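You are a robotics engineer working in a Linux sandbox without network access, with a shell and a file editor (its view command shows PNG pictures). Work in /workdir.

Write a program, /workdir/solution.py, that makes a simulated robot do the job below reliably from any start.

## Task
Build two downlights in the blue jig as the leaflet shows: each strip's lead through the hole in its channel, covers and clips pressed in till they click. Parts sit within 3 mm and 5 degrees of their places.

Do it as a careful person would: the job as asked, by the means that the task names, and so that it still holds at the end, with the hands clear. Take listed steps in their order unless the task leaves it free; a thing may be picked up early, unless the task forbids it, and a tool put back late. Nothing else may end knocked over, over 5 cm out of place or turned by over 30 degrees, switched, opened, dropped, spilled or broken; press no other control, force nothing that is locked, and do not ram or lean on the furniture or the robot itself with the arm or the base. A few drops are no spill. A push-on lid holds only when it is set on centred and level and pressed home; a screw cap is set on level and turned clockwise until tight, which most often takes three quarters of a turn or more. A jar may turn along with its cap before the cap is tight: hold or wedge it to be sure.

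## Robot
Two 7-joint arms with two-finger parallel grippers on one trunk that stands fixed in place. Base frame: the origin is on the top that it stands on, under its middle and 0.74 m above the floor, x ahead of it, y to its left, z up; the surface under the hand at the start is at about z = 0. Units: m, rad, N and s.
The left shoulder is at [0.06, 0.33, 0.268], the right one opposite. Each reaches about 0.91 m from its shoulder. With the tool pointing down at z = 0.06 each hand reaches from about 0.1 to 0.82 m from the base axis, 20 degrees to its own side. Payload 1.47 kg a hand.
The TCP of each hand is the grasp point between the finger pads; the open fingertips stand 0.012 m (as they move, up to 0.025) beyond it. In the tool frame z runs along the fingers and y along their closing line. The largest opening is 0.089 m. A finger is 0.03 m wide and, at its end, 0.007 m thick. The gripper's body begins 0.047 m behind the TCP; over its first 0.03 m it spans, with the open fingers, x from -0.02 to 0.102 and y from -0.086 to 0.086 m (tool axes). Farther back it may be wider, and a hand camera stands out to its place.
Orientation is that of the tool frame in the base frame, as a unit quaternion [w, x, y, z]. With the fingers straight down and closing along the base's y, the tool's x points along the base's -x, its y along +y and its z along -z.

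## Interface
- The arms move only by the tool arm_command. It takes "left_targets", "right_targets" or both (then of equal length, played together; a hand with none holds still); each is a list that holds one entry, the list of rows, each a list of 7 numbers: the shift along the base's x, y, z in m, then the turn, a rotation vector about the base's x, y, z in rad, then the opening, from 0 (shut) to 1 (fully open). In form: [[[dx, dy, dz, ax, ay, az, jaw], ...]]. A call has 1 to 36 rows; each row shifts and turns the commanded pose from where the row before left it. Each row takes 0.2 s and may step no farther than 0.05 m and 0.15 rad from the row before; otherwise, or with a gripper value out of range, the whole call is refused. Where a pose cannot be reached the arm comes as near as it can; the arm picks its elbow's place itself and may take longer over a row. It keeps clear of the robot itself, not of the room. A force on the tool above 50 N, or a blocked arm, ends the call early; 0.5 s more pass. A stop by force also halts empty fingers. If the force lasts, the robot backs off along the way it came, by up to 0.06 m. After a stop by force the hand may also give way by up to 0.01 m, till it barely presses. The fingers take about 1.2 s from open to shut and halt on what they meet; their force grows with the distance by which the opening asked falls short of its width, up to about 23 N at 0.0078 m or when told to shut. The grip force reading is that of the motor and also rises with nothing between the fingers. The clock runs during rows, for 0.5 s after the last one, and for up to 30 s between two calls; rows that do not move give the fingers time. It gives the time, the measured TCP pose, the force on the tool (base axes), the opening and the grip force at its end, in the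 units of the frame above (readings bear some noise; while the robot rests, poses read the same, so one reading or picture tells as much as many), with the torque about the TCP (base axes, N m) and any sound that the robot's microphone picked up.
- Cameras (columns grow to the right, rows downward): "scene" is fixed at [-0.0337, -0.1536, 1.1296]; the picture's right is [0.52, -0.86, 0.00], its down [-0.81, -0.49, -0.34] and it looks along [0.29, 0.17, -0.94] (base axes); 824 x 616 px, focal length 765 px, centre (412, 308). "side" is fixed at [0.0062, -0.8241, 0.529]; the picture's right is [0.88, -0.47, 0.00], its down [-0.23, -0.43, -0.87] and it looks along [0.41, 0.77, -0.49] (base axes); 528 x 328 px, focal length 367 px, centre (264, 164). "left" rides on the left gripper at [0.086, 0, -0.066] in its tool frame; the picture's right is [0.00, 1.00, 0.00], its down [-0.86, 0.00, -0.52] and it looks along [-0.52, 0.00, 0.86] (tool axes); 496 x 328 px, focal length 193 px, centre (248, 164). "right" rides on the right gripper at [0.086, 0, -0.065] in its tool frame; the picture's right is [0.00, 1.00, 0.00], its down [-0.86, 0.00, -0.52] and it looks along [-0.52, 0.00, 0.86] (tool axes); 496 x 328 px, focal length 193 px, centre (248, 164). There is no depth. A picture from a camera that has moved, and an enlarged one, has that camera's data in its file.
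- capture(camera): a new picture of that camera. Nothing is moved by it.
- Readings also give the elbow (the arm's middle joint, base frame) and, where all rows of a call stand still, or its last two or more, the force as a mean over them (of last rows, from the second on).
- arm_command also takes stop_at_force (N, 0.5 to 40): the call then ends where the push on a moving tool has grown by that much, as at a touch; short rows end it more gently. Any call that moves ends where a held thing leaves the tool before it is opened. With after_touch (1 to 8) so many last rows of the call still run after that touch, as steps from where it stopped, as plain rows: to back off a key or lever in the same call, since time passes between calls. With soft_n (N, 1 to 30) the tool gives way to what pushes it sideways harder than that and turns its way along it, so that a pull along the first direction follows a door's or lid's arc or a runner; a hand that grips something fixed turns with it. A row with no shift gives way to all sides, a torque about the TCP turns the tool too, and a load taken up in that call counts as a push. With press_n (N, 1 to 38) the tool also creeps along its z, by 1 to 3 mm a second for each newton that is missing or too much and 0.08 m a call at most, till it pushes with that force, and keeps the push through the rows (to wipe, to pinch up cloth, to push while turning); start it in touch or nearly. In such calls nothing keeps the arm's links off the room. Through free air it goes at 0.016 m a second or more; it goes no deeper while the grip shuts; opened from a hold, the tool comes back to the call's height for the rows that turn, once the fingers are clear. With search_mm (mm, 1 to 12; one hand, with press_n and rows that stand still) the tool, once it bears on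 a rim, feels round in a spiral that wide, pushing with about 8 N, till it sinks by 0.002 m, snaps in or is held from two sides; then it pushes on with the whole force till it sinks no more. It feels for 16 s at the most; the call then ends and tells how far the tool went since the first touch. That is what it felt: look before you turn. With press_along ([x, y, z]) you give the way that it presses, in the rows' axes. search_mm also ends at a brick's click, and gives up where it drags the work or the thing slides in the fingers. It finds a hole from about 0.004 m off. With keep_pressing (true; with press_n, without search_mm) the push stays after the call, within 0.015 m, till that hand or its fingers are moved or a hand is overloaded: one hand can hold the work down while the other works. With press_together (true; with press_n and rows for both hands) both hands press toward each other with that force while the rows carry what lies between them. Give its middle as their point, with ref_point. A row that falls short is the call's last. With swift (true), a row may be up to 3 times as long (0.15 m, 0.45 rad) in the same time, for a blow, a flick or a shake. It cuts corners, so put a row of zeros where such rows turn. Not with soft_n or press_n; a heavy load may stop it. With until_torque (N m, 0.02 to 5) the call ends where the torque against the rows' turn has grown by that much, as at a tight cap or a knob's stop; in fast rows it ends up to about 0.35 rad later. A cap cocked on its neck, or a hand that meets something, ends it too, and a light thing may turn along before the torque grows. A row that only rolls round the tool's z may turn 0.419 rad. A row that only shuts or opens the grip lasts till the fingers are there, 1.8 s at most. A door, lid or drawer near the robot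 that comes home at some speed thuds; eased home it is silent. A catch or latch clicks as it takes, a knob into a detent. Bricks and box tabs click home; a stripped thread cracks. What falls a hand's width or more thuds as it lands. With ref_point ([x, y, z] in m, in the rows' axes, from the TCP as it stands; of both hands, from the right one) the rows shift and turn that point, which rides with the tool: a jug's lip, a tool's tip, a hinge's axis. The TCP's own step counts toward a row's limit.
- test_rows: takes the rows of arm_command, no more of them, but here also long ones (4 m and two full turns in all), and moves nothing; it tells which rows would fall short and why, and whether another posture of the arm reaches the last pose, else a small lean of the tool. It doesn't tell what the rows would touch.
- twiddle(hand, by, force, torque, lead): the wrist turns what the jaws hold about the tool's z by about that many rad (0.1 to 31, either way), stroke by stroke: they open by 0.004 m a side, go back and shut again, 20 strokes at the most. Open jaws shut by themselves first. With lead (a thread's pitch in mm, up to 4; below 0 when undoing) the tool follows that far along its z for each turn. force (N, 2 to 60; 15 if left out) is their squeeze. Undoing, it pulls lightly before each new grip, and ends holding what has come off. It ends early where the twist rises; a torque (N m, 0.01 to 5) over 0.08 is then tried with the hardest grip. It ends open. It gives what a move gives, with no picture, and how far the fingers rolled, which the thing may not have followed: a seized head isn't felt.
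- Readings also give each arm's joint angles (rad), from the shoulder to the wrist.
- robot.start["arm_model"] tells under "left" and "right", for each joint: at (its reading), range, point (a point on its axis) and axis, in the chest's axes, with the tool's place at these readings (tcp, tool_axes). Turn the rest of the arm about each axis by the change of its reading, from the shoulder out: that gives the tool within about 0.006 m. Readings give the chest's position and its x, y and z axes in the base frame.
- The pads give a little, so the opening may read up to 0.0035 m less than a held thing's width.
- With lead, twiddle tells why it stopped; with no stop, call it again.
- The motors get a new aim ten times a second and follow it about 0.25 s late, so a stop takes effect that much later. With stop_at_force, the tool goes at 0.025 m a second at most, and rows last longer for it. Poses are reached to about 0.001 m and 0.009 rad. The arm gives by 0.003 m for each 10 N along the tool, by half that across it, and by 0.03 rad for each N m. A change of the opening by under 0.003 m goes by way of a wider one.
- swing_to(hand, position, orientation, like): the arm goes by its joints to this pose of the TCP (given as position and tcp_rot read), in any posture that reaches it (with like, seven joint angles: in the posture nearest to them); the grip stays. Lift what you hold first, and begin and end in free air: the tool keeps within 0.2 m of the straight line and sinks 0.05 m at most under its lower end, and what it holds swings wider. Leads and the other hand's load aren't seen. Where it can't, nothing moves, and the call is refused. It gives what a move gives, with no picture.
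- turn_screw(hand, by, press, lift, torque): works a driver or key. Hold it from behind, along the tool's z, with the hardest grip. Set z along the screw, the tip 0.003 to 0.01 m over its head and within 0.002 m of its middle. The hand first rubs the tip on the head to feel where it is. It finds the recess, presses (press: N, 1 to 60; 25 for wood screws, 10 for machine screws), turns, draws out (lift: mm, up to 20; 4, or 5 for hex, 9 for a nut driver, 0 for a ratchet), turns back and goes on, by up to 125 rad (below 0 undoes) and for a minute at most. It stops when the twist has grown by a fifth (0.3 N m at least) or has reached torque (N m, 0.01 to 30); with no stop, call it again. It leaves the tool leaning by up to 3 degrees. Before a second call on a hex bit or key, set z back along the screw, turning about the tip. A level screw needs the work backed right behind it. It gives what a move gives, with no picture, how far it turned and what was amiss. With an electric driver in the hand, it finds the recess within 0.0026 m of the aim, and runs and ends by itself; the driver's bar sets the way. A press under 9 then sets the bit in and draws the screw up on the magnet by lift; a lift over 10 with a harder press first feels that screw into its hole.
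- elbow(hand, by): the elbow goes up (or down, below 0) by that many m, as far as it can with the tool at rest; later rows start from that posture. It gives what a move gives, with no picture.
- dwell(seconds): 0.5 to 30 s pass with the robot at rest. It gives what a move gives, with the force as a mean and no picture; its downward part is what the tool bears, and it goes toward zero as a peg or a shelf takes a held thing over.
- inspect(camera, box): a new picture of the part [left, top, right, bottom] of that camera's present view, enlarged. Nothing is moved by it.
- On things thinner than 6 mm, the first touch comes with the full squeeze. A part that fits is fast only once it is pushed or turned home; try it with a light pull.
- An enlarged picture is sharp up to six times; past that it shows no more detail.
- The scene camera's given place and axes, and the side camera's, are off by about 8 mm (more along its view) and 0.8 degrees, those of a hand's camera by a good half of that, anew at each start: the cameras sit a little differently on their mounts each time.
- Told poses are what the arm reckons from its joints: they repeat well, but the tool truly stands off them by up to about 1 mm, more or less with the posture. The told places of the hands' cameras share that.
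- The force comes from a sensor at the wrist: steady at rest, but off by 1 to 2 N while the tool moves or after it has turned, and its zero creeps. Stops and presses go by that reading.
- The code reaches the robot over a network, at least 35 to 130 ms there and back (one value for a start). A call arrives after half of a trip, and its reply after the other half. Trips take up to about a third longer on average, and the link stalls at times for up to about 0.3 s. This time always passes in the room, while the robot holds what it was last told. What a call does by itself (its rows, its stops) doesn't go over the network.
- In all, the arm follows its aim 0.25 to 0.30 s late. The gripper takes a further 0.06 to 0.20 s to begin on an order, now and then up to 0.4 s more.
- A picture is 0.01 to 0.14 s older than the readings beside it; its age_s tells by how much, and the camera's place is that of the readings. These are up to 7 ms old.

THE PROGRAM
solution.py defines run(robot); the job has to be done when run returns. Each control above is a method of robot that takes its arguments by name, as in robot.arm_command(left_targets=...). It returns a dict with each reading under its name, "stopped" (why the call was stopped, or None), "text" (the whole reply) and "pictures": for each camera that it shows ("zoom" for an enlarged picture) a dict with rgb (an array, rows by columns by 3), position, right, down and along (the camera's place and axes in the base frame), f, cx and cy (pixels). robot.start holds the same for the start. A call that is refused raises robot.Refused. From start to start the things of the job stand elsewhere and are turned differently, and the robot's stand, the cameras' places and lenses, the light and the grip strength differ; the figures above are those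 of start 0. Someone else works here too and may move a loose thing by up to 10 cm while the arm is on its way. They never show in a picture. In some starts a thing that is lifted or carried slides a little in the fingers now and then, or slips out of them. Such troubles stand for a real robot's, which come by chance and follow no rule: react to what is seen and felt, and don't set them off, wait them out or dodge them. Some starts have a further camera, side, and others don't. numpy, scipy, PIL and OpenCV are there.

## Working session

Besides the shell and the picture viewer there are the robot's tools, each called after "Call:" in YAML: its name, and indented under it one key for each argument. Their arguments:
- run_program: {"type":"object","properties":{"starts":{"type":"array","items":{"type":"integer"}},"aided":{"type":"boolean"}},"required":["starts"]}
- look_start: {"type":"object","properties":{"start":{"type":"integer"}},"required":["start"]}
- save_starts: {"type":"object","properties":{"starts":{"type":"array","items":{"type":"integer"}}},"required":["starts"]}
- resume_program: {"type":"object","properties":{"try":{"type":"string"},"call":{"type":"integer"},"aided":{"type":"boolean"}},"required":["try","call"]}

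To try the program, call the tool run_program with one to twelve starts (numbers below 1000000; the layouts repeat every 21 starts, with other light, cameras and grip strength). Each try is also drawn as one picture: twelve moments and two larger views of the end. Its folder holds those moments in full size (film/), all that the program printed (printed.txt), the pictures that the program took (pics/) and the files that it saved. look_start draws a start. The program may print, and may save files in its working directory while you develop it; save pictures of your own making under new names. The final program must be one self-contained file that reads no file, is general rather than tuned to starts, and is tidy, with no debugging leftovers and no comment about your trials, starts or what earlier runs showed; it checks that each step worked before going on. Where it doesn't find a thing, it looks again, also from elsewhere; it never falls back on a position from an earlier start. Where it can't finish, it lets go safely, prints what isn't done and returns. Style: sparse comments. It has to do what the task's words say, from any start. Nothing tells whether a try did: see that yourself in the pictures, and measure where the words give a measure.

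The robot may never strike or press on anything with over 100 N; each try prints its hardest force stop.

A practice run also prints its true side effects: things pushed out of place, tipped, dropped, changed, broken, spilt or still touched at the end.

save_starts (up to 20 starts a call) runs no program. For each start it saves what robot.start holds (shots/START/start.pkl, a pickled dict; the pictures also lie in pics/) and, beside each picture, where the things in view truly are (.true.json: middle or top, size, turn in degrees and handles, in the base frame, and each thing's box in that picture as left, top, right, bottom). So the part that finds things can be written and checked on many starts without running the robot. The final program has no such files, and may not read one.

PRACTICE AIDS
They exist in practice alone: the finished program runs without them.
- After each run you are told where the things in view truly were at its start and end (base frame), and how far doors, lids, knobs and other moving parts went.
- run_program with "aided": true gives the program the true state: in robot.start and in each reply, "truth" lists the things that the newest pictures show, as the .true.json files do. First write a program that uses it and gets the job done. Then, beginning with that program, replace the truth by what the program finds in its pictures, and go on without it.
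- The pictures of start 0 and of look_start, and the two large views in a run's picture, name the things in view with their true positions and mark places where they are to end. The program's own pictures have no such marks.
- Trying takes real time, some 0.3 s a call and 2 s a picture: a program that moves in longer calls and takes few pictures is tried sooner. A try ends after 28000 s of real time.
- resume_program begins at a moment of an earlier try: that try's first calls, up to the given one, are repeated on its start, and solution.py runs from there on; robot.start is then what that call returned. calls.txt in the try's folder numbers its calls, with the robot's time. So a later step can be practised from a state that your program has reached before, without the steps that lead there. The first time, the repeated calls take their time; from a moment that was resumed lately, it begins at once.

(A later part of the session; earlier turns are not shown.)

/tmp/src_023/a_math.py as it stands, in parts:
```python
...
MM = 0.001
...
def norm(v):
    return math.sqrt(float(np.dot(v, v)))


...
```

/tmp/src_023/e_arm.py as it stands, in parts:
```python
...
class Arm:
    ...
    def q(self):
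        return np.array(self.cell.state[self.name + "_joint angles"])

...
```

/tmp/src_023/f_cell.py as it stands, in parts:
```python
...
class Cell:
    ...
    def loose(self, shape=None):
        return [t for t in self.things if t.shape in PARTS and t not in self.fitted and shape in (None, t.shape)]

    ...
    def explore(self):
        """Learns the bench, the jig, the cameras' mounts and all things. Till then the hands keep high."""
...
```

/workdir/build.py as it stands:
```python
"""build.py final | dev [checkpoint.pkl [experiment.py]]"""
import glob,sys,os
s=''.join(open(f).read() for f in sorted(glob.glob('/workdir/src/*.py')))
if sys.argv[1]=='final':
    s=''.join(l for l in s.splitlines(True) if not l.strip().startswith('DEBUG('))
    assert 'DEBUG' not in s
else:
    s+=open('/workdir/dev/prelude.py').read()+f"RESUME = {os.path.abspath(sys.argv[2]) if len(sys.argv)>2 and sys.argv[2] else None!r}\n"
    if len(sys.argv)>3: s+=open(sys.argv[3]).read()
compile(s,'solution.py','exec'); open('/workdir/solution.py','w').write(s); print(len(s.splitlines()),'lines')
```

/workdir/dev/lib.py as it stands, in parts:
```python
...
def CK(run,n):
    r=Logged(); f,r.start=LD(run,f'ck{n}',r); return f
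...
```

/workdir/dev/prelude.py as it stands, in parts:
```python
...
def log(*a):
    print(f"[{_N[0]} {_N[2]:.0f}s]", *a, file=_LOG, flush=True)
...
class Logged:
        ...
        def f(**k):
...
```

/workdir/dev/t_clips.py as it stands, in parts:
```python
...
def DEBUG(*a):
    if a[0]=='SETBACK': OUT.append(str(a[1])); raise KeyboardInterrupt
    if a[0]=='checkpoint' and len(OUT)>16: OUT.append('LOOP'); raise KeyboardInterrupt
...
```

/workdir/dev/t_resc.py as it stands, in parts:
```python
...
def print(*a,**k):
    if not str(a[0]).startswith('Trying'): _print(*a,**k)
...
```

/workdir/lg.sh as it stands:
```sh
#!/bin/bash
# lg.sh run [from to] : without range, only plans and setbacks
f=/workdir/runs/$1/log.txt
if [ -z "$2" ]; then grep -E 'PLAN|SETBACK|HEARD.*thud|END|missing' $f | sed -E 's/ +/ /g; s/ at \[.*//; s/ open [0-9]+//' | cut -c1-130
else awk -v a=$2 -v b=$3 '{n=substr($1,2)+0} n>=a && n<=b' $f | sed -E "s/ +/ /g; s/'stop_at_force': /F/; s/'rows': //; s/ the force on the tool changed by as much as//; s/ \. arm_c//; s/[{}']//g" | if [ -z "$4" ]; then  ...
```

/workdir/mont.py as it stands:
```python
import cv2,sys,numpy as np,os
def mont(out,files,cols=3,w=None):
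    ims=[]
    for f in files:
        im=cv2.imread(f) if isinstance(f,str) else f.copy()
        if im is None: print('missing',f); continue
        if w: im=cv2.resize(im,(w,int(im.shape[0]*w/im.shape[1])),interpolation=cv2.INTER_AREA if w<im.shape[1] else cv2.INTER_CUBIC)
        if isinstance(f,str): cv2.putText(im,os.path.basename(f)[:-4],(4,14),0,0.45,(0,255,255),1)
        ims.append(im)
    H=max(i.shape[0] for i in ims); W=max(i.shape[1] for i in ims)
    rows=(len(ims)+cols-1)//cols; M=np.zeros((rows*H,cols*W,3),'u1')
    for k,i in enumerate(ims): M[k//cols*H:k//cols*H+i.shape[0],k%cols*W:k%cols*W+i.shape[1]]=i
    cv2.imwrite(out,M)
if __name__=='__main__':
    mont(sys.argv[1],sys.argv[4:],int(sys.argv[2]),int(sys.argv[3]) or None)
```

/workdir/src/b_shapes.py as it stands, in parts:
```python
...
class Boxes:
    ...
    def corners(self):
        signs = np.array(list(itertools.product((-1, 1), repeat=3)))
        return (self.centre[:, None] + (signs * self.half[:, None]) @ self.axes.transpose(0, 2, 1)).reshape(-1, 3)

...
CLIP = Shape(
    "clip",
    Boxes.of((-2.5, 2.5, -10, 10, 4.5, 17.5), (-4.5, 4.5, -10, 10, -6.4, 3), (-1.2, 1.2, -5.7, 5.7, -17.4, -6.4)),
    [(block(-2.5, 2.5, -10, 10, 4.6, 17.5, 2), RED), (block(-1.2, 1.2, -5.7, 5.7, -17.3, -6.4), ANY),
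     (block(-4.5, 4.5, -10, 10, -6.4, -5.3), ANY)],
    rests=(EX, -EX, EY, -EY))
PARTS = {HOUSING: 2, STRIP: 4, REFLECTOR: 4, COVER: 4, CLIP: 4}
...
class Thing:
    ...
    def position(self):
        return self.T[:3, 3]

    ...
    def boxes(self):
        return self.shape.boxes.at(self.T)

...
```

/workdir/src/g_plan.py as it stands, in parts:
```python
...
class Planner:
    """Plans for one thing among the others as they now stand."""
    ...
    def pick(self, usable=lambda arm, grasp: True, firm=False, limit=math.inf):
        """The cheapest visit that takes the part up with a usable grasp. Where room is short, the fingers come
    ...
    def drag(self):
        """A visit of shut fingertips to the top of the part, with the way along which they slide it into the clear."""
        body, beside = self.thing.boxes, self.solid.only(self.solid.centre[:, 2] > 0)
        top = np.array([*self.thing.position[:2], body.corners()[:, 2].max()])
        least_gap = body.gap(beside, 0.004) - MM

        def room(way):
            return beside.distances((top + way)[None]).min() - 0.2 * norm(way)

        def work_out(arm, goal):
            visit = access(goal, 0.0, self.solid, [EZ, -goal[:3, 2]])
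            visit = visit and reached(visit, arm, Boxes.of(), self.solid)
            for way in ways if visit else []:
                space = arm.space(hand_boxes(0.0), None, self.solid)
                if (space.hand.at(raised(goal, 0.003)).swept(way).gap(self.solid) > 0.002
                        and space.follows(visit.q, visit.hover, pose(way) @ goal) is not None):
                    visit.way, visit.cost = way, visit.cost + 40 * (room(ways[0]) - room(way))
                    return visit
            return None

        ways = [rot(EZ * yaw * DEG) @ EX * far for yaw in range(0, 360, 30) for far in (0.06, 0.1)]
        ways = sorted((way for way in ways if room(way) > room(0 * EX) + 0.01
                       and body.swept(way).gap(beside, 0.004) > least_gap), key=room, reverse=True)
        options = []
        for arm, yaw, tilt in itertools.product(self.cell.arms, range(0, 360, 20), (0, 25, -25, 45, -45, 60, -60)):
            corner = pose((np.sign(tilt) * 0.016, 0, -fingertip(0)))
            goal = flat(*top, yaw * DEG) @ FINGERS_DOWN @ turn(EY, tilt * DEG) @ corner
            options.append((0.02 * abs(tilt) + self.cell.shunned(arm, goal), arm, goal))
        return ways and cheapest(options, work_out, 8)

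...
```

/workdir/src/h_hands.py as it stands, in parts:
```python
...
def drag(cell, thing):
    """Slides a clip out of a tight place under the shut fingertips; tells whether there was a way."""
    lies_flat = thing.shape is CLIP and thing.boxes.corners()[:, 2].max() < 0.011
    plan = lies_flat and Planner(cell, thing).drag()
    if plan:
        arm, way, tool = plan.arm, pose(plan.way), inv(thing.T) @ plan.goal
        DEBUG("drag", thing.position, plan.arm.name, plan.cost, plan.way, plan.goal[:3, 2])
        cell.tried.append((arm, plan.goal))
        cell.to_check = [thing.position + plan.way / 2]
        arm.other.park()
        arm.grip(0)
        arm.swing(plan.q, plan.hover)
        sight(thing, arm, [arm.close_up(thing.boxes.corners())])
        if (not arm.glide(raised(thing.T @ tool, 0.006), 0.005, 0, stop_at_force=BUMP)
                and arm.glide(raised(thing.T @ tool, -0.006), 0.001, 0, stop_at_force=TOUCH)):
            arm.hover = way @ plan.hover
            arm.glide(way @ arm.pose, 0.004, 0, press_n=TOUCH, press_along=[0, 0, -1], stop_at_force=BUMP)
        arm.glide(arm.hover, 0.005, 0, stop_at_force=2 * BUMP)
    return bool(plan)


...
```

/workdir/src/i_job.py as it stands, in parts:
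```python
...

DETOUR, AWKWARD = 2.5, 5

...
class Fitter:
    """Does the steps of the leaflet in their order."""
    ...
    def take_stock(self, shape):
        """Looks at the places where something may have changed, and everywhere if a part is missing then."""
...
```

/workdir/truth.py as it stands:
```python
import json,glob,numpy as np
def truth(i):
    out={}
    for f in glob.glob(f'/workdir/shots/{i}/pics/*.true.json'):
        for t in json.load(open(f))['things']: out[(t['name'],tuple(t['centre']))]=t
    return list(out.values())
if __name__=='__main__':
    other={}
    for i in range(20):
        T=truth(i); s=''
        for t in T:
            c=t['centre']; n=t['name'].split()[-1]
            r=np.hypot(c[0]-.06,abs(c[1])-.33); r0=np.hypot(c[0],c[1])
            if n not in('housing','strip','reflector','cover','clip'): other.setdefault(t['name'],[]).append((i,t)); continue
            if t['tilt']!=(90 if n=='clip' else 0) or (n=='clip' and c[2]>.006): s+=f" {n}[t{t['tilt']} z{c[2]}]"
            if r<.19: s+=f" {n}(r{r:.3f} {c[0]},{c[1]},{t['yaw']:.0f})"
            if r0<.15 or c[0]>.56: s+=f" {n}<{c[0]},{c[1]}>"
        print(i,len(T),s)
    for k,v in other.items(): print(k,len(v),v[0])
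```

```bash
cd /workdir; grep -E 'PLAN clip|drag' runs/025_start135/log.txt | sed -E 's/ +/ /g' | cut -c1-150 | head -12; ./lg.sh 025_start135 854 870 q | cut -c1-170 | head -20
```

```text
[854 0s] PLAN clip [128.8 386. 4.5] yaw 55.6 tilt 90.0 left cost 5.2 width 20 open 43 tooltilt 62 at [22.7 0. 26.6]
[888 1228s] drag [0.1 0.4 0. ] left 4.20995763120147 [0.1 0. 0. ] [-0.7 -0.6 -0.5]
[923 1267s] drag [0.1 0.4 0. ] left 4.996606620585676 [0.1 0. 0. ] [-0.4 -0.7 -0.5]
[956 1311s] drag [0.1 0.4 0. ] left 5.928074338341378 [0.1 0. 0. ] [-0.2 -0.9 -0.5]
[991 1351s] drag [0.1 0.4 0. ] left 6.550508074407957 [0.1 0. 0. ] [-0.8 -0.3 -0.5]
[1025 1397s] drag [0.1 0.4 0. ] left 6.709067405578772 [0.1 0. 0. ] [-0.7 -0.6 -0.5]
[1061 1437s] drag [0.1 0.4 0. ] left 7.148908408764069 [0.1 0.1 0. ] [-0.9 0. -0.5]
[1096 1478s] drag [0.1 0.4 0. ] left 7.53435963843259 [0.1 0. 0. ] [-0.4 -0.7 -0.5]
[1129 1525s] PLAN clip [128.4 385.3 4.5] yaw 82.3 tilt 90.0 left cost 7.5 width 20 open 43 tooltilt 55 at [24.3 0. 15.4]
[1161 1594s] PLAN clip [128.5 385.4 4.5] yaw 83.1 tilt 90.0 left cost 9.3 width 20 open 43 tooltilt 35 at [-26.5 0. 12.3]
[1196 1660s] PLAN clip [128.4 385.4 4.5] yaw 88.3 tilt 90.0 left cost 7.4 width 20 open 40 tooltilt 69 at [-20.7 0. 29.7]
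[1227 1733s] PLAN clip [128.5 385.4 4.5] yaw -82.3 tilt 90.0 left cost 10.7 width 20 open 46 tooltilt 55 at [-24.3 0. 23.4]
[854 0s] bench [ -92. -488.] [684. 728.] [array([ 0.5, 3.3, -0.7]), array([-1.5, -2.1, -0.8])] missing []
[854 0s] stand [0. 0. 0.] yaw 0.0 tilt 0.0
[854 0s] jig [280.5 120.3 -0. ] yaw 0.0 tilt 0.0
[854 0s] rack [441.4 393.8 -0. ] yaw -1.9 tilt 0.0
[854 0s] clip holder [425.9 120.3 0. ] yaw 0.0 tilt 0.0
[854 0s] leaflet [496. 59. 0.] yaw 0.0 tilt 0.0
[854 0s] carton [ 615. -367. 0.] yaw 90.0 tilt 0.0
[854 0s] carton [621. 632. 0.] yaw 90.0 tilt 0.0
[854 0s] housing [280.5 184.5 29.9] yaw 178.8 tilt 0.1
[854 0s] housing [279.7 55.2 30.2] yaw -180.0 tilt 0.1
[854 0s] strip [280.7 160.1 55.6] yaw 179.7 tilt 0.1
[854 0s] strip [281.5 81.1 55.6] yaw 0.2 tilt 0.0
[854 0s] strip [281.6 210.7 55.6] yaw 180.0 tilt 0.0
[854 0s] strip [281.5 29. 55.6] yaw 179.9 tilt 0.1
[854 0s] reflector [280.8 159.2 77.3] yaw -180.0 tilt 0.1
[854 0s] reflector [281.4 28.8 77.3] yaw -179.9 tilt 0.0
[854 0s] reflector [281. 80.9 77.3] yaw -0.3 tilt 0.1
[854 0s] reflector [281.1 211.7 77.3] yaw 0.0 tilt 0.1
[854 0s] cover [281.8 158.2 86. ] yaw -180.0 tilt 0.0
[854 0s] cover [281.3 29.2 86. ] yaw -0.1 tilt 0.1
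```

```bash
cd /workdir; tail -1 runs/025_start135/log.txt; for r in "888 893" "923 927" "956 959" "991 994"; do ./lg.sh 025_start135 $r q | cut -c1-150 | head -9; done; grep -n "REFUSED" runs/025_start135/log.txt | wc -l
```

```text
[1693 2741s] END real 3496 cpu 1270
[888 1228s] update #2 3 pictures
[888 1228s] drag [0.1 0.4 0. ] left 4.20995763120147 [0.1 0. 0. ] [-0.7 -0.6 -0.5]
[889 1233s] l 1 [0. 0. 0.] jaw 0.0 [230.7 350.9 202.6] w 0.0 
[889 1233s] REFUSED swing_to it found no way there; nothing moved to q=0.54,-0.38,-1.26,2.64,-0.17,1.69,-2.84
[890 1237s] . swing l [188.4 386.5 167.9] w 0.0 q=0.47,-0.43,-0.66,2.62,-0.25,1.69,-0.32
[890 1237s] REFUSED swing_to it found no way there; nothing moved to q=0.54,-0.38,-1.26,2.64,-0.17,1.69,-2.84
[891 1239s] . swing l [163.4 393.4 152.8] w 0.0 q=0.48,-0.39,-0.93,2.63,-0.20,1.69,-1.60
[891 1239s] REFUSED swing_to it found no way there; nothing moved to q=0.54,-0.38,-1.26,2.64,-0.17,1.69,-2.84
[892 1240s] . swing l [151.3 394.5 146.9] w 0.0 q=0.50,-0.37,-1.09,2.63,-0.18,1.69,-2.23
[923 1267s] update #3 3 pictures
[923 1267s] drag [0.1 0.4 0. ] left 4.996606620585676 [0.1 0. 0. ] [-0.4 -0.7 -0.5]
[924 1272s] l 1 [0. 0. 0.] jaw 0.0 [241.5 361.3 198. ] w 0.0 
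[924 1272s] REFUSED swing_to it found no way there; nothing moved to q=0.76,-0.30,-1.76,2.69,-0.11,1.45,-2.85
[925 1276s] . swing l [190.6 384.9 127.9] w 0.0 q=0.53,-0.40,-0.85,2.68,-0.24,1.53,-0.33
[925 1276s] REFUSED swing_to it found no way there; nothing moved to q=0.76,-0.30,-1.76,2.69,-0.11,1.45,-2.85
[926 1278s] . swing l [162.4 390.7 103.5] w 0.0 q=0.65,-0.35,-1.31,2.69,-0.18,1.49,-1.59
[926 1278s] REFUSED swing_to it found no way there; nothing moved to q=0.76,-0.30,-1.76,2.69,-0.11,1.45,-2.85
[927 1280s] . swing l [148.5 393.4 93.8] w 0.0 q=0.70,-0.34,-1.53,2.69,-0.15,1.48,-2.21
[956 1311s] update #4 3 pictures
[956 1311s] drag [0.1 0.4 0. ] left 5.928074338341378 [0.1 0. 0. ] [-0.2 -0.9 -0.5]
[957 1317s] l 1 [0. 0. 0.] jaw 0.0 [223. 328.7 193.6] w 0.0 
[958 1318s] . swing l [222.7 328.6 243.4] w 0.0 q=0.61,-0.57,0.04,2.60,-0.38,1.83,2.45
[958 1318s] REFUSED swing_to it found no way there; nothing moved to q=0.40,-0.25,-1.65,2.73,-0.00,1.42,-2.85
[959 1322s] . swing l [179.2 374.8 145.5] w 0.0 q=0.47,-0.40,-0.78,2.67,-0.18,1.62,-0.22
[959 1322s] REFUSED swing_to it found no way there; nothing moved to q=0.40,-0.25,-1.65,2.73,-0.00,1.42,-2.85
[991 1351s] update #5 3 pictures
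[991 1351s] drag [0.1 0.4 0. ] left 6.550508074407957 [0.1 0. 0. ] [-0.8 -0.3 -0.5]
[992 1357s] l 1 [0. 0. 0.] jaw 0.0 [232.5 340.5 194.8] w 0.0 
[992 1357s] REFUSED swing_to it found no way there; nothing moved to q=1.23,-0.40,-1.74,2.67,-0.34,1.53,-2.85
[993 1361s] . swing l [203.1 368.5 136.3] w 0.0 q=0.82,-0.42,-0.81,2.67,-0.35,1.58,-0.26
[993 1361s] REFUSED swing_to it found no way there; nothing moved to q=1.23,-0.40,-1.74,2.67,-0.34,1.53,-2.85
[994 1363s] . swing l [176.5 380.4 108.8] w 0.0 q=1.00,-0.39,-1.25,2.67,-0.33,1.55,-1.57
[994 1363s] REFUSED swing_to it found no way there; nothing moved to q=1.23,-0.40,-1.74,2.67,-0.34,1.53,-2.85
216
```

```bash
cd /workdir && sed -i 's/return ways and cheapest(options, work_out, 8)/return ways and cheapest(options, work_out, 4)/' src/g_plan.py && grep -n "MAX_SETBACKS" dev/prelude.py | head -2 && cat > /tmp/a.py <<'E'
exec(open('/workdir/dev/lib.py').read())
L=[('024_start126',970)]+[(r.split('/')[-3],124) for r in sorted(glob.glob('/workdir/runs/024_*/d/ck124.pkl'))]+[('020_start85',124),('020_start87',124),('020_start92',124),('020_start97',124),('022_start119',124)]
for run,n in L:
    try: f=CK(run,n)
    except Exception as e: print(run,str(e)[:40]); continue
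    c=f.cell
    for t in c.loose(CLIP):
        if t.boxes.corners()[:,2].max()>.011: continue
        P=Planner(c,t); e=P.pick(limit=3)
        if e: continue
        e=P.pick(); v=P.drag()
        print(run,n,(t.position/MM).round(),e and round(e.cost,1),v and (v.arm.name,round(v.cost,1),(v.way/MM).round(),v.goal[:3,2].round(2),v.q.round(1)),flush=True)
E
timeout 500 python3 /tmp/a.py 2>&1 | tail -30 | sed -E 's/array//g; s/ +/ /g' | cut -c1-200
```

```text
7:MAX_SETBACKS = 26
61:            if _N[3] >= MAX_SETBACKS: raise RuntimeError("enough setbacks")
024_start126 970 [110. -15. 5.] 7.0 ('left', 0.6, ([ 50., -87., 0.]), ([-0.4 , 0.14, -0.91]), ([ 1.2, 0. , -0. , 2.3, 0.3, 1.2, 0.6]))
024_start135 124 [142. 393. 4.] 3.7 []
020_start85 [Errno 2] No such file or directory: '/w
020_start87 [Errno 2] No such file or directory: '/w
020_start92 124 [648. 217. 5.] 7.4 None
020_start97 [Errno 2] No such file or directory: '/w
022_start119 [Errno 2] No such file or directory: '/w
```

```bash
cd /workdir && cat > /tmp/a.py <<'E'
exec(open('/workdir/dev/lib.py').read())
import re
k=int(sys.argv[1]); seen=set()
for r in sorted(glob.glob('/workdir/runs/02[024]_*'),reverse=True):
    run=r.split('/')[-1]; lay=int(run.split('start')[1])%21
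    if lay in seen: continue
    seen.add(lay)
    if lay%2!=k: continue
    n=min(int(x.split('ck')[-1][:-4]) for x in glob.glob(r+'/d/ck*'))
    try: f=CK(run,n)
    except Exception as e: print(run,str(e)[:40]); continue
    c=f.cell; c.things=[t for t in c.things if t.shape not in PARTS or t.shape is CLIP]
    for t in c.loose(CLIP):
        if t.boxes.corners()[:,2].max()>.011: continue
        P=Planner(c,t); e=P.pick(limit=3)
        if e: continue
        e=P.pick(); v=P.drag()
        print(lay,run,n,(t.position/MM).round(),e and round(e.cost,1),v and (v.arm.name,round(v.cost,1),(v.way/MM).round(),v.goal[:3,2].round(2),v.q.round(1)),flush=True)
E
(timeout 500 python3 /tmp/a.py 0 & timeout 500 python3 /tmp/a.py 1; wait) 2>&1 | tail -30 | sed -E 's/array//g; s/ +/ /g' | cut -c1-200
```

```text
19 024_start145 127 [ 432. -131. 4.] 6.6 []
12 024_start159 138 [228. -90. 4.] 3.2 ('left', 0.6, ([-87., -50., 0.]), ([-0.4 , 0.14, -0.91]), ([ 1.1, 0.3, -0. , 1.9, 0.3, 1.3, 0.6]))
12 024_start159 138 [609. 160. 4.] 6.3 ('left', 0.9, ([30., 52., 0.]), ([-0.07, -0.42, -0.91]), ([ 0.2, 0.4, -0. , 1.7, 0.5, 1.1, 1.3]))
17 024_start143 126 [92. 2. 4.] 6.2 []
16 024_start142 121 [434. -12. 4.] 5.9 ('right', 0.3, ([ -0., -100., 0.]), ([-0., 0., -1.]), ([ 0.7, 0.2, -0. , 2.1, -0. , 0.9, 0.7]))
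8 020_start92 124 [648. 217. 5.] 7.4 None
13 022_start118 134 [514. 228. 4.] 4.5 []
3 020_start87 143 [437. 188. 4.] 5.3 []
1 020_start85 157 [518. 227. 4.] 3.2 []
```

```bash
cd /workdir && sed -i 's/DETOUR, AWKWARD = 2.5, 5/DETOUR, AWKWARD = 2.5, 6.5/' src/i_job.py && sed -i 's/DEBUG("drag", thing.position, plan.arm.name, plan.cost, plan.way, /DEBUG("drag", thing.position \/ MM, plan.arm.name, plan.cost, plan.way \/ MM, /' src/h_hands.py && cat > dev/x_drag.py <<'E'
MAX_SETBACKS = 2
def _build(self):
    cell = self.cell
    cell.explore(); DEBUG("explored", cell)
    done = []
    for _ in range(3):
        for t in cell.loose(CLIP):
            if all(norm(t.position - p) > 0.11 for p in done):
                p = t.position.copy()
                if drag(cell, t):
                    done.append(p)
                    self.take_stock(CLIP)
                    log("NOW", [(c.position / MM).round() for c in cell.loose(CLIP) if norm(c.position - p) < 0.15])
                    break
Fitter.build = _build
E
python3 build.py dev "" dev/x_drag.py
```

```text
2588 lines
```

Call:
run_program:
  starts: [142,159,131]
  aided: true

```text
start 142: the program ran to its end; ended at 129 s after 131 calls; force stops 0; side effects: none; picture: runs/026_start142/film.png
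truly, at the start (base frame, m): downlight housing middle [0.351, 0.326, 0.024], turned -3.0 degrees; wired led strip middle [0.395, 0.531, 0.02], turned 163.0 degrees; channel reflector middle [0.291, -0.11, 0.011], turned 9.0 degrees; wired led strip middle [0.609, 0.35, 0.02], turned -74.0 degrees; channel reflector middle [0.263, -0.196, 0.011], turned 7.0 degrees; downlight housing middle [0.158, 0.516, 0.024], turned -78.0 degrees; wired led strip middle [0.206, 0.146, 0.005], turned 94.0 degrees; channel reflector middle [0.199, -0.266, 0.011], turned 7.0 degrees; wired led strip middle [0.545, 0.471, 0.02], turned -131.0 degrees; channel reflector middle [0.19, -0.394, 0.011], turned 72.0 degrees; channel cover middle [0.449, -0.108, 0.007], turned -4.0 degrees; spring clip middle [0.433, -0.011, 0.005], turned 66.0 degrees; channel cover middle [0.426, -0.175, 0.007], turned -3.0 degrees; spring clip middle [0.455, 0.216, 0.005], turned -89.0 degrees; channel cover middle [0.426, -0.255, 0.007], turned -4.0 degrees; spring clip middle [0.204, 0.002, 0.005], turned 83.0 degrees
truly, at the end (base frame, m): downlight housing middle [0.351, 0.326, 0.024], turned -3.0 degrees; wired led strip middle [0.395, 0.531, 0.02], turned 163.0 degrees; channel reflector middle [0.291, -0.11, 0.011], turned 9.0 degrees; wired led strip middle [0.609, 0.35, 0.02], turned -74.0 degrees; channel reflector middle [0.263, -0.196, 0.011], turned 7.0 degrees; downlight housing middle [0.158, 0.516, 0.024], turned -78.0 degrees; wired led strip middle [0.206, 0.146, 0.005], turned 94.0 degrees; channel reflector middle [0.199, -0.266, 0.011], turned 7.0 degrees; wired led strip middle [0.545, 0.471, 0.02], turned -131.0 degrees; channel reflector middle [0.19, -0.394, 0.011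], turned 72.0 degrees; channel cover middle [0.449, -0.108, 0.007], turned -4.0 degrees; spring clip middle [0.433, -0.011, 0.005], turned 66.0 degrees; channel cover middle [0.426, -0.175, 0.007], turned -3.0 degrees; spring clip middle [0.455, 0.216, 0.005], turned -89.0 degrees; channel cover middle [0.426, -0.255, 0.007], turned -4.0 degrees; spring clip middle [0.204, 0.002, 0.005], turned 83.0 degrees
Not fitted: 2 x housing, 4 x strip, 4 x reflector, 4 x cover, 4 x clip.
              ^^^^^^^^^^^^^^^
AttributeError: 'NoneType' object has no attribute 'things'

start 159: the program ran to its end; ended at 154 s after 160 calls; force stops 0; side effects: none; picture: runs/026_start159/film.png
truly, at the start (base frame, m): downlight housing middle [0.201, 0.168, 0.025], turned 132.0 degrees; wired led strip middle [0.495, 0.091, 0.02], turned 79.0 degrees; channel reflector middle [0.122, -0.038, 0.011], turned -135.0 degrees; wired led strip middle [0.408, 0.083, 0.03], turned -95.0 degrees; channel reflector middle [0.207, -0.265, 0.011], turned 7.0 degrees; downlight housing middle [0.249, 0.423, 0.024], turned 127.0 degrees; wired led strip middle [0.38, -0.017, 0.03], turned 8.0 degrees; channel reflector middle [0.264, -0.367, 0.011], turned 32.0 degrees; wired led strip middle [0.519, 0.411, 0.02], turned 78.0 degrees; channel reflector middle [0.069, -0.43, 0.011], turned -13.0 degrees; channel cover middle [0.453, -0.219, 0.007], turned 0.0 degrees; spring clip middle [0.464, -0.162, 0.005], turned 19.0 degrees; channel cover middle [0.485, -0.43, 0.007], turned 168.0 degrees; spring clip middle [0.609, 0.16, 0.005], turned 169.0 degrees; channel cover middle [0.42, -0.322, 0.007], turned 129.0 degrees; spring clip middle [0.357, -0.187, 0.005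], turned -96.0 degrees
truly, at the end (base frame, m): downlight housing middle [0.201, 0.168, 0.025], turned 132.0 degrees; wired led strip middle [0.495, 0.091, 0.02], turned 79.0 degrees; channel reflector middle [0.122, -0.038, 0.011], turned -135.0 degrees; wired led strip middle [0.408, 0.083, 0.03], turned -95.0 degrees; channel reflector middle [0.207, -0.265, 0.011], turned 7.0 degrees; downlight housing middle [0.249, 0.423, 0.024], turned 127.0 degrees; wired led strip middle [0.38, -0.017, 0.03], turned 8.0 degrees; channel reflector middle [0.264, -0.367, 0.011], turned 32.0 degrees; wired led strip middle [0.519, 0.411, 0.02], turned 78.0 degrees; channel reflector middle [0.069, -0.43, 0.011], turned -13.0 degrees; channel cover middle [0.453, -0.219, 0.007], turned 0.0 degrees; spring clip middle [0.464, -0.162, 0.005], turned 19.0 degrees; channel cover middle [0.485, -0.43, 0.007], turned 168.0 degrees; spring clip middle [0.609, 0.16, 0.005], turned 169.0 degrees; channel cover middle [0.42, -0.322, 0.007], turned 129.0 degrees; spring clip middle [0.357, -0.187, 0.005], turned -96.0 degrees
Not fitted: 2 x housing, 4 x strip, 4 x reflector, 4 x cover, 4 x clip.
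              ^^^^^^^^^^^^^^^
AttributeError: 'NoneType' object has no attribute 'things'

start 131: the program ran to its end; ended at 136 s after 123 calls; force stops 0; side effects: none; picture: runs/026_start131/film.png
truly, at the start (base frame, m): downlight housing middle [0.301, 0.396, 0.024], turned 1.0 degrees; wired led strip middle [0.478, 0.52, 0.034], turned 7.0 degrees; channel reflector middle [0.106, -0.047, 0.011], turned 115.0 degrees; wired led strip middle [0.519, 0.602, 0.02], turned -149.0 degrees; channel reflector middle [0.246, -0.055, 0.011], turned -32.0 degrees; downlight housing middle [0.074, 0.531, 0.024], turned 33.0 degrees; wired led strip middle [0.328, 0.28, 0.03], turned -161.0 degrees; channel reflector middle [0.27, -0.163, 0.011], turned -36.0 degrees; wired led strip middle [0.5, 0.385, 0.013], turned 98.0 degrees; channel reflector middle [0.271, -0.314, 0.011], turned 39.0 degrees; channel cover middle [0.441, -0.024, 0.007], turned -3.0 degrees; spring clip middle [0.516, 0.192, 0.005], turned 0.0 degrees; channel cover middle [0.452, -0.089, 0.007], turned -4.0 degrees; spring clip middle [0.123, 0.101, 0.005], turned -94.0 degrees; channel cover middle [0.437, -0.161, 0.007], turned -1.0 degrees; spring clip middle [0.465, 0.026, 0.005], turned -174.0 degrees
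truly, at the end (base frame, m): downlight housing middle [0.301, 0.396, 0.024], turned 1.0 degrees; wired led strip middle [0.478, 0.52, 0.034], turned 7.0 degrees; channel reflector middle [0.106, -0.047, 0.011], turned 115.0 degrees; wired led strip middle [0.519, 0.602, 0.02], turned -149.0 degrees; channel reflector middle [0.246, -0.055, 0.011], turned -32.0 degrees; downlight housing middle [0.074, 0.531, 0.024], turned 33.0 degrees; wired led strip middle [0.328, 0.28, 0.03], turned -161.0 degrees; channel reflector middle [0.27, -0.163, 0.011], turned -36.0 degrees; wired led strip middle [0.5, 0.385, 0.013], turned 98.0 degrees; channel reflector middle [0.271, -0.314, 0.011], turned 39.0 degrees; channel cover middle [0.441, -0.024, 0.007], turned -3.0 degrees; spring clip middle [0.516, 0.192, 0.005], turned 0.0 degrees; channel cover middle [0.452, -0.089, 0.007], turned -4.0 degrees; spring clip middle [0.123, 0.101, 0.005], turned -94.0 degrees; channel cover middle [0.437, -0.161, 0.007], turned -1.0 degrees; spring clip middle [0.465, 0.026, 0.005], turned -174.0 degrees
Not fitted: 2 x housing, 4 x strip, 4 x reflector, 4 x cover, 4 x clip.
```

```bash
cd /workdir && sed -i 's/    cell = self.cell$/    cell = _CELL[0] = self.cell/' dev/x_drag.py && python3 build.py dev "" dev/x_drag.py
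```

```text
2588 lines
```

Call:
run_program:
  starts: [142,159]
  aided: true

```text
start 142: the program ran to its end; ended at 223 s after 199 calls; force stops 0; side effects: none; picture: runs/027_start142/film.png
truly, at the start (base frame, m): downlight housing middle [0.351, 0.326, 0.024], turned -3.0 degrees; wired led strip middle [0.395, 0.531, 0.02], turned 163.0 degrees; channel reflector middle [0.291, -0.11, 0.011], turned 9.0 degrees; wired led strip middle [0.609, 0.35, 0.02], turned -74.0 degrees; channel reflector middle [0.263, -0.196, 0.011], turned 7.0 degrees; downlight housing middle [0.158, 0.516, 0.024], turned -78.0 degrees; wired led strip middle [0.206, 0.146, 0.005], turned 94.0 degrees; channel reflector middle [0.199, -0.266, 0.011], turned 7.0 degrees; wired led strip middle [0.545, 0.471, 0.02], turned -131.0 degrees; channel reflector middle [0.19, -0.394, 0.011], turned 72.0 degrees; channel cover middle [0.449, -0.108, 0.007], turned -4.0 degrees; spring clip middle [0.433, -0.011, 0.005], turned 66.0 degrees; channel cover middle [0.426, -0.175, 0.007], turned -3.0 degrees; spring clip middle [0.455, 0.216, 0.005], turned -89.0 degrees; channel cover middle [0.426, -0.255, 0.007], turned -4.0 degrees; spring clip middle [0.204, 0.002, 0.005], turned 83.0 degrees
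truly, at the end (base frame, m): downlight housing middle [0.351, 0.326, 0.024], turned -3.0 degrees; wired led strip middle [0.395, 0.531, 0.02], turned 163.0 degrees; channel reflector middle [0.291, -0.11, 0.011], turned 9.0 degrees; wired led strip middle [0.609, 0.35, 0.02], turned -74.0 degrees; channel reflector middle [0.263, -0.196, 0.011], turned 7.0 degrees; downlight housing middle [0.158, 0.516, 0.024], turned -78.0 degrees; wired led strip middle [0.206, 0.146, 0.005], turned 94.0 degrees; channel reflector middle [0.199, -0.266, 0.011], turned 7.0 degrees; wired led strip middle [0.545, 0.471, 0.02], turned -131.0 degrees; channel reflector middle [0.19, -0.394, 0.011], turned 72.0 degrees; channel cover middle [0.449, -0.108, 0.007], turned -4.0 degrees; spring clip middle [0.433, -0.011, 0.005], turned 66.0 degrees; channel cover middle [0.426, -0.175, 0.007], turned -3.0 degrees; spring clip middle [0.455, 0.216, 0.005], turned -89.0 degrees; channel cover middle [0.426, -0.255, 0.007], turned -4.0 degrees; spring clip middle [0.198, 0.0, 0.005], turned 83.0 degrees
Not fitted: 2 x housing, 4 x strip, 4 x reflector, 4 x cover, 4 x clip.

start 159: the program ran to its end; ended at 300 s after 271 calls; force stops 0; side effects: none; picture: runs/027_start159/film.png
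truly, at the start (base frame, m): downlight housing middle [0.201, 0.168, 0.025], turned 132.0 degrees; wired led strip middle [0.495, 0.091, 0.02], turned 79.0 degrees; channel reflector middle [0.122, -0.038, 0.011], turned -135.0 degrees; wired led strip middle [0.408, 0.083, 0.03], turned -95.0 degrees; channel reflector middle [0.207, -0.265, 0.011], turned 7.0 degrees; downlight housing middle [0.249, 0.423, 0.024], turned 127.0 degrees; wired led strip middle [0.38, -0.017, 0.03], turned 8.0 degrees; channel reflector middle [0.264, -0.367, 0.011], turned 32.0 degrees; wired led strip middle [0.519, 0.411, 0.02], turned 78.0 degrees; channel reflector middle [0.069, -0.43, 0.011], turned -13.0 degrees; channel cover middle [0.453, -0.219, 0.007], turned 0.0 degrees; spring clip middle [0.464, -0.162, 0.005], turned 19.0 degrees; channel cover middle [0.485, -0.43, 0.007], turned 168.0 degrees; spring clip middle [0.609, 0.16, 0.005], turned 169.0 degrees; channel cover middle [0.42, -0.322, 0.007], turned 129.0 degrees; spring clip middle [0.357, -0.187, 0.005], turned -96.0 degrees
truly, at the end (base frame, m): downlight housing middle [0.201, 0.168, 0.025], turned 132.0 degrees; wired led strip middle [0.495, 0.091, 0.02], turned 79.0 degrees; channel reflector middle [0.122, -0.038, 0.011], turned -135.0 degrees; wired led strip middle [0.408, 0.083, 0.03], turned -95.0 degrees; channel reflector middle [0.207, -0.265, 0.011], turned 7.0 degrees; downlight housing middle [0.249, 0.423, 0.024], turned 127.0 degrees; wired led strip middle [0.38, -0.017, 0.03], turned 8.0 degrees; channel reflector middle [0.264, -0.367, 0.011], turned 32.0 degrees; wired led strip middle [0.519, 0.411, 0.02], turned 78.0 degrees; channel reflector middle [0.069, -0.43, 0.011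], turned -13.0 degrees; channel cover middle [0.453, -0.219, 0.007], turned 0.0 degrees; spring clip middle [0.464, -0.162, 0.005], turned 19.0 degrees; channel cover middle [0.485, -0.43, 0.007], turned 168.0 degrees; spring clip middle [0.619, 0.172, 0.005], turned 169.0 degrees; channel cover middle [0.42, -0.322, 0.007], turned 129.0 degrees; spring clip middle [0.345, -0.214, 0.005], turned -94.0 degrees
Not fitted: 2 x housing, 4 x strip, 4 x reflector, 4 x cover, 4 x clip.
```

```bash
cd /workdir; for s in 142 159; do grep -E -A9 " drag " runs/027_start$s/log.txt | sed -E "s/ +/ /g; s/q=.*//; s/'stop_at_force': /F/; s/'rows': //" | cut -c1-170; grep NOW runs/027_start$s/log.txt; done
```

```text
[121 110s] drag [ 502.4 -350.7 4.5] right 0.030251070371237664 [ -0. -100. 0.] [-0. 0. -1.]
[122 119s] . swing l [271.2 541.2 360.5] F [ 0.7 0.6 -1.1] w 88.8 
[124 123s] . arm_c r {'1 [0. 0. 0.] jaw 0.0'} [ 271. -541.9 360.2] F [ 0.9 0.5 -3.7] w 0.0 
[125 124s] . swing r [ 502.5 -350.3 139.4] F [ 1.2 0.4 -4.1] w 0.0 
[127 126s] take #2 clip bel 0.81 sup 0.88 n 108 d=[-0.4 0.8 0. ] r=[ 0. 0. -0.3] [ 502. -349.9 4.5] yaw 134.4 tilt 90.0
[128 131s] . arm_c r {F8, '21 [ -0.4 0.9 -100.5] jaw 0.0'} [ 502.2 -350.3 39. ] F [0.1 0. 0.2] w 0.0 
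[129 133s] . arm_c r {F3.5, '12 [ -0.2 0.4 -11.6] jaw 0.0'} [ 502.9 -350.6 33.4] F [0.3 0. 0.3] w 0.0 STOP row 9 ( the force on the tool changed by as much as 
[130 137s] . arm_c r {'press_n': 3.5, 'press_along': [0, 0, -1], F8, '25 [ 0. -100. 0.] jaw 0.0'} [ 502.4 -415.9 24.6] F [-0.2 0.4 0.8] w 0.0 STOP row 19 the force on the
[131 143s] . arm_c r {F16, '25 [ 0. -34.8 115.5] jaw 0.0'} [ 503.2 -451.2 139.7] F [ 0. 0. -0.1] w 0.0 
[132 145s] . swing r [ 476.5 -337.7 205.1] F [-0.2 -0.1 0.1] w 0.0 
--
[154 159s] drag [205.2 0.4 4.5] left 0.024048260400519862 [-60. 0. 0.] [-0. 0. -1.]
[155 163s] . swing r [ 270.8 -541.7 360.4] F [ 0.3 0.2 -0.1] w 88.8 
[157 166s] . arm_c l {'1 [0. 0. 0.] jaw 0.0'} [271.9 540.8 360.4] F [ 0.6 0.9 -1.2] w 0.0 
[158 168s] . swing l [404.6 264.8 252. ] F [ 0.3 0.9 -1.3] w 0.0 
[159 170s] . swing l [205.3 1.1 139.7] F [ 0.6 0.7 -0.9] w 0.0 
[161 172s] take #4 clip bel 0.97 sup 0.92 n 90 d=[-0.4 1.5 0. ] r=[0. 0. 0.2] [204.7 1.9 4.5] yaw -69.8 tilt 90.0
[162 177s] . arm_c l {F8, '21 [ -0.4 0.3 -101.1] jaw 0.0'} [205.3 0.9 39.4] F [-0.3 0. 0. ] w 0.0 
[163 179s] . arm_c l {F3.5, '13 [ -0.6 1. -12. ] jaw 0.0'} [205.1 1.4 33.4] F [0.2 0. 0.5] w 0.0 STOP row 9 ( the force on the tool changed by as much as 
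[164 180s] . arm_c l {'press_n': 3.5, 'press_along': [0, 0, -1], F8, '16 [-60. 0. 0.] jaw 0.0'} [196.7 1.5 33.4] F [0.3 0.8 1.6] w 0.0 STOP row 4 ( the force on the tool 
[165 186s] . arm_c l {F16, '24 [-51.5 -1.1 106.7] jaw 0.0'} [147. 1. 138.9] F [0.1 0.1 0. ] w 0.0 
[154 159s] NOW [array([ 503., -368.,    4.])]
[196 216s] NOW [array([198.,  -0.,   4.])]
[138 137s] drag [ 357.2 -187.9 4.5] left 0.03459561347488891 [-30. -52. 0.] [-0. 0. -1.]
[139 143s] . arm_c l {'1 [0. 0. 0.] jaw 0.0'} [260.5 -71.3 259.3] F [ 0.3 -0.2 -0.5] w 0.0 
[140 145s] . swing l [ 357.7 -188.4 139.9] F [ 0.8 -0.7 -1.8] w 0.0 
[142 146s] take #2 clip bel 0.77 sup 0.81 n 106 d=[0.1 1.1 0. ] r=[ 0. -0. -0.2] [ 357.2 -186.8 4.5] yaw -103.9 tilt 90.0
[143 151s] . arm_c l {F8, '21 [ -0.3 1.4 -100.8] jaw 0.0'} [ 357.7 -185.8 38.9] F [-0.4 -0.2 0. ] w 0.0 
[144 154s] . arm_c l {F3.5, '12 [ -0.5 -1. -11.5] jaw 0.0'} [ 357.6 -187. 33. ] F [ 0.1 -0.3 0.4] w 0.0 STOP row 10 the force on the tool changed by as much as 
[145 157s] . arm_c l {'press_n': 3.5, 'press_along': [0, 0, -1], F8, '15 [-30. -52. 0.] jaw 0.0'} [ 326.9 -239.7 30.7] F [ 0.1 0. -0.1] w 0.0 
[146 162s] . arm_c l {F16, '22 [ 0.3 -0.2 109.4] jaw 0.0'} [ 327.2 -239.1 140.8] F [ 0. 0.1 -0.1] w 0.0 
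[147 166s] . swing l [ 299. -159.8 204.2] F [ 0.3 -0.1 -0.6] w 0.0 
[149 169s] . arm_c l {'1 [0. 0. 0.] jaw 88.9'} [ 299.1 -160.2 205.6] F [ 0.3 0.2 -0.6] w 88.7 
--
[181 191s] drag [608.8 159.4 4.5] left 0.9197838111113981 [30. 52. 0.] [-0.1 -0.4 -0.9]
[182 196s] . arm_c l {'1 [0. 0. 0.] jaw 0.0'} [ 359.1 -247.4 212.3] F [ 0.3 -0.1 -1. ] w 0.0 
[183 198s] . swing l [607.5 155.6 224.9] F [ 0.2 0.9 -0.2] w 0.0 
[184 199s] . swing l [607.3 155.2 174.5] F [0. 0.5 0.2] w 0.0 
[186 200s] take #4 clip bel 0.99 sup 0.96 n 116 d=[-0.4 0.5 0. ] r=[-0. 0. 0.2] [608.4 159.9 4.5] yaw 32.7 tilt 90.0
[187 206s] . arm_c l {F8, '27 [ 0.4 0.5 -130.9] jaw 0.0'} [607.9 155. 45. ] F [ 0. -0.2 0. ] w 0.0 
[188 209s] . arm_c l {F3.5, '14 [ -0.2 0.8 -13.2] jaw 0.0'} [608.2 156.2 37. ] F [0.4 0.1 0.6] w 0.0 STOP row 13 the force on the tool changed by as much as 
[189 213s] . arm_c l {'press_n': 3.5, 'press_along': [0, 0, -1], F8, '16 [30. 52. 0.] jaw 0.0'} [638.6 205.7 28.1] F [-1.5 -1.7 3.9] w 0.0 
[190 220s] . arm_c l {F16, '30 [ -0.5 1.5 146.4] jaw 0.0'} [638.2 210.5 172.8] F [ 0.2 0. -0.2] w 0.0 
[191 221s] . swing l [567.8 211.6 223.2] F [0.1 0. 0. ] w 0.0 
--
[213 235s] drag [228.2 -89.9 4.5] left 0.3205848943893552 [-52. -30. 0.] [-0. 0. -1.]
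[214 239s] . arm_c l {'1 [0. 0. 0.] jaw 0.0'} [604.7 133.4 208.4] F [ 0.1 -0.3 -0.6] w 0.0 
[215 241s] . swing l [228.7 -89.6 140. ] F [-0.1 0.3 -0.3] w 0.0 
[217 242s] take #6 clip bel 0.77 sup 0.79 n 107 d=[-0.2 0.3 0. ] r=[ 0. -0. -0.3] [228. -89.5 4.5] yaw 81.6 tilt 90.0
[218 248s] . arm_c l {F8, '21 [ -0.9 -0.1 -100.7] jaw 0.0'} [227.7 -90.1 40. ] F [0.2 0.1 0.2] w 0.0 
[219 251s] . arm_c l {F3.5, '13 [ 0.3 0.6 -12.6] jaw 0.0'} [228.3 -90.2 33.1] F [-0.1 0.1 0.6] w 0.0 STOP row 10 the force on the tool changed by as much as 
[220 254s] . arm_c l {'press_n': 3.5, 'press_along': [0, 0, -1], F8, '16 [-52. -30. 0.] jaw 0.0'} [ 176.9 -120.8 26. ] F [0.1 0.2 0. ] w 0.0 
[221 260s] . arm_c l {F16, '23 [ -0.7 0.9 113.9] jaw 0.0'} [ 176.8 -120.3 140.8] F [ 0.2 -0.2 0.1] w 0.0 
[222 262s] . swing l [424. 159.9 264.9] F [ 0. -0.5 -0.2] w 0.0 
[223 265s] . swing l [331.3 456.8 360.1] F [ 0.1 -0.5 -0.6] w 0.0 
[181 191s] NOW [array([ 464., -161.,    4.]), array([ 345., -214.,    4.])]
[213 235s] NOW [array([618., 173.,   4.])]
[257 294s] NOW [array([ 211., -102.,    4.])]
```

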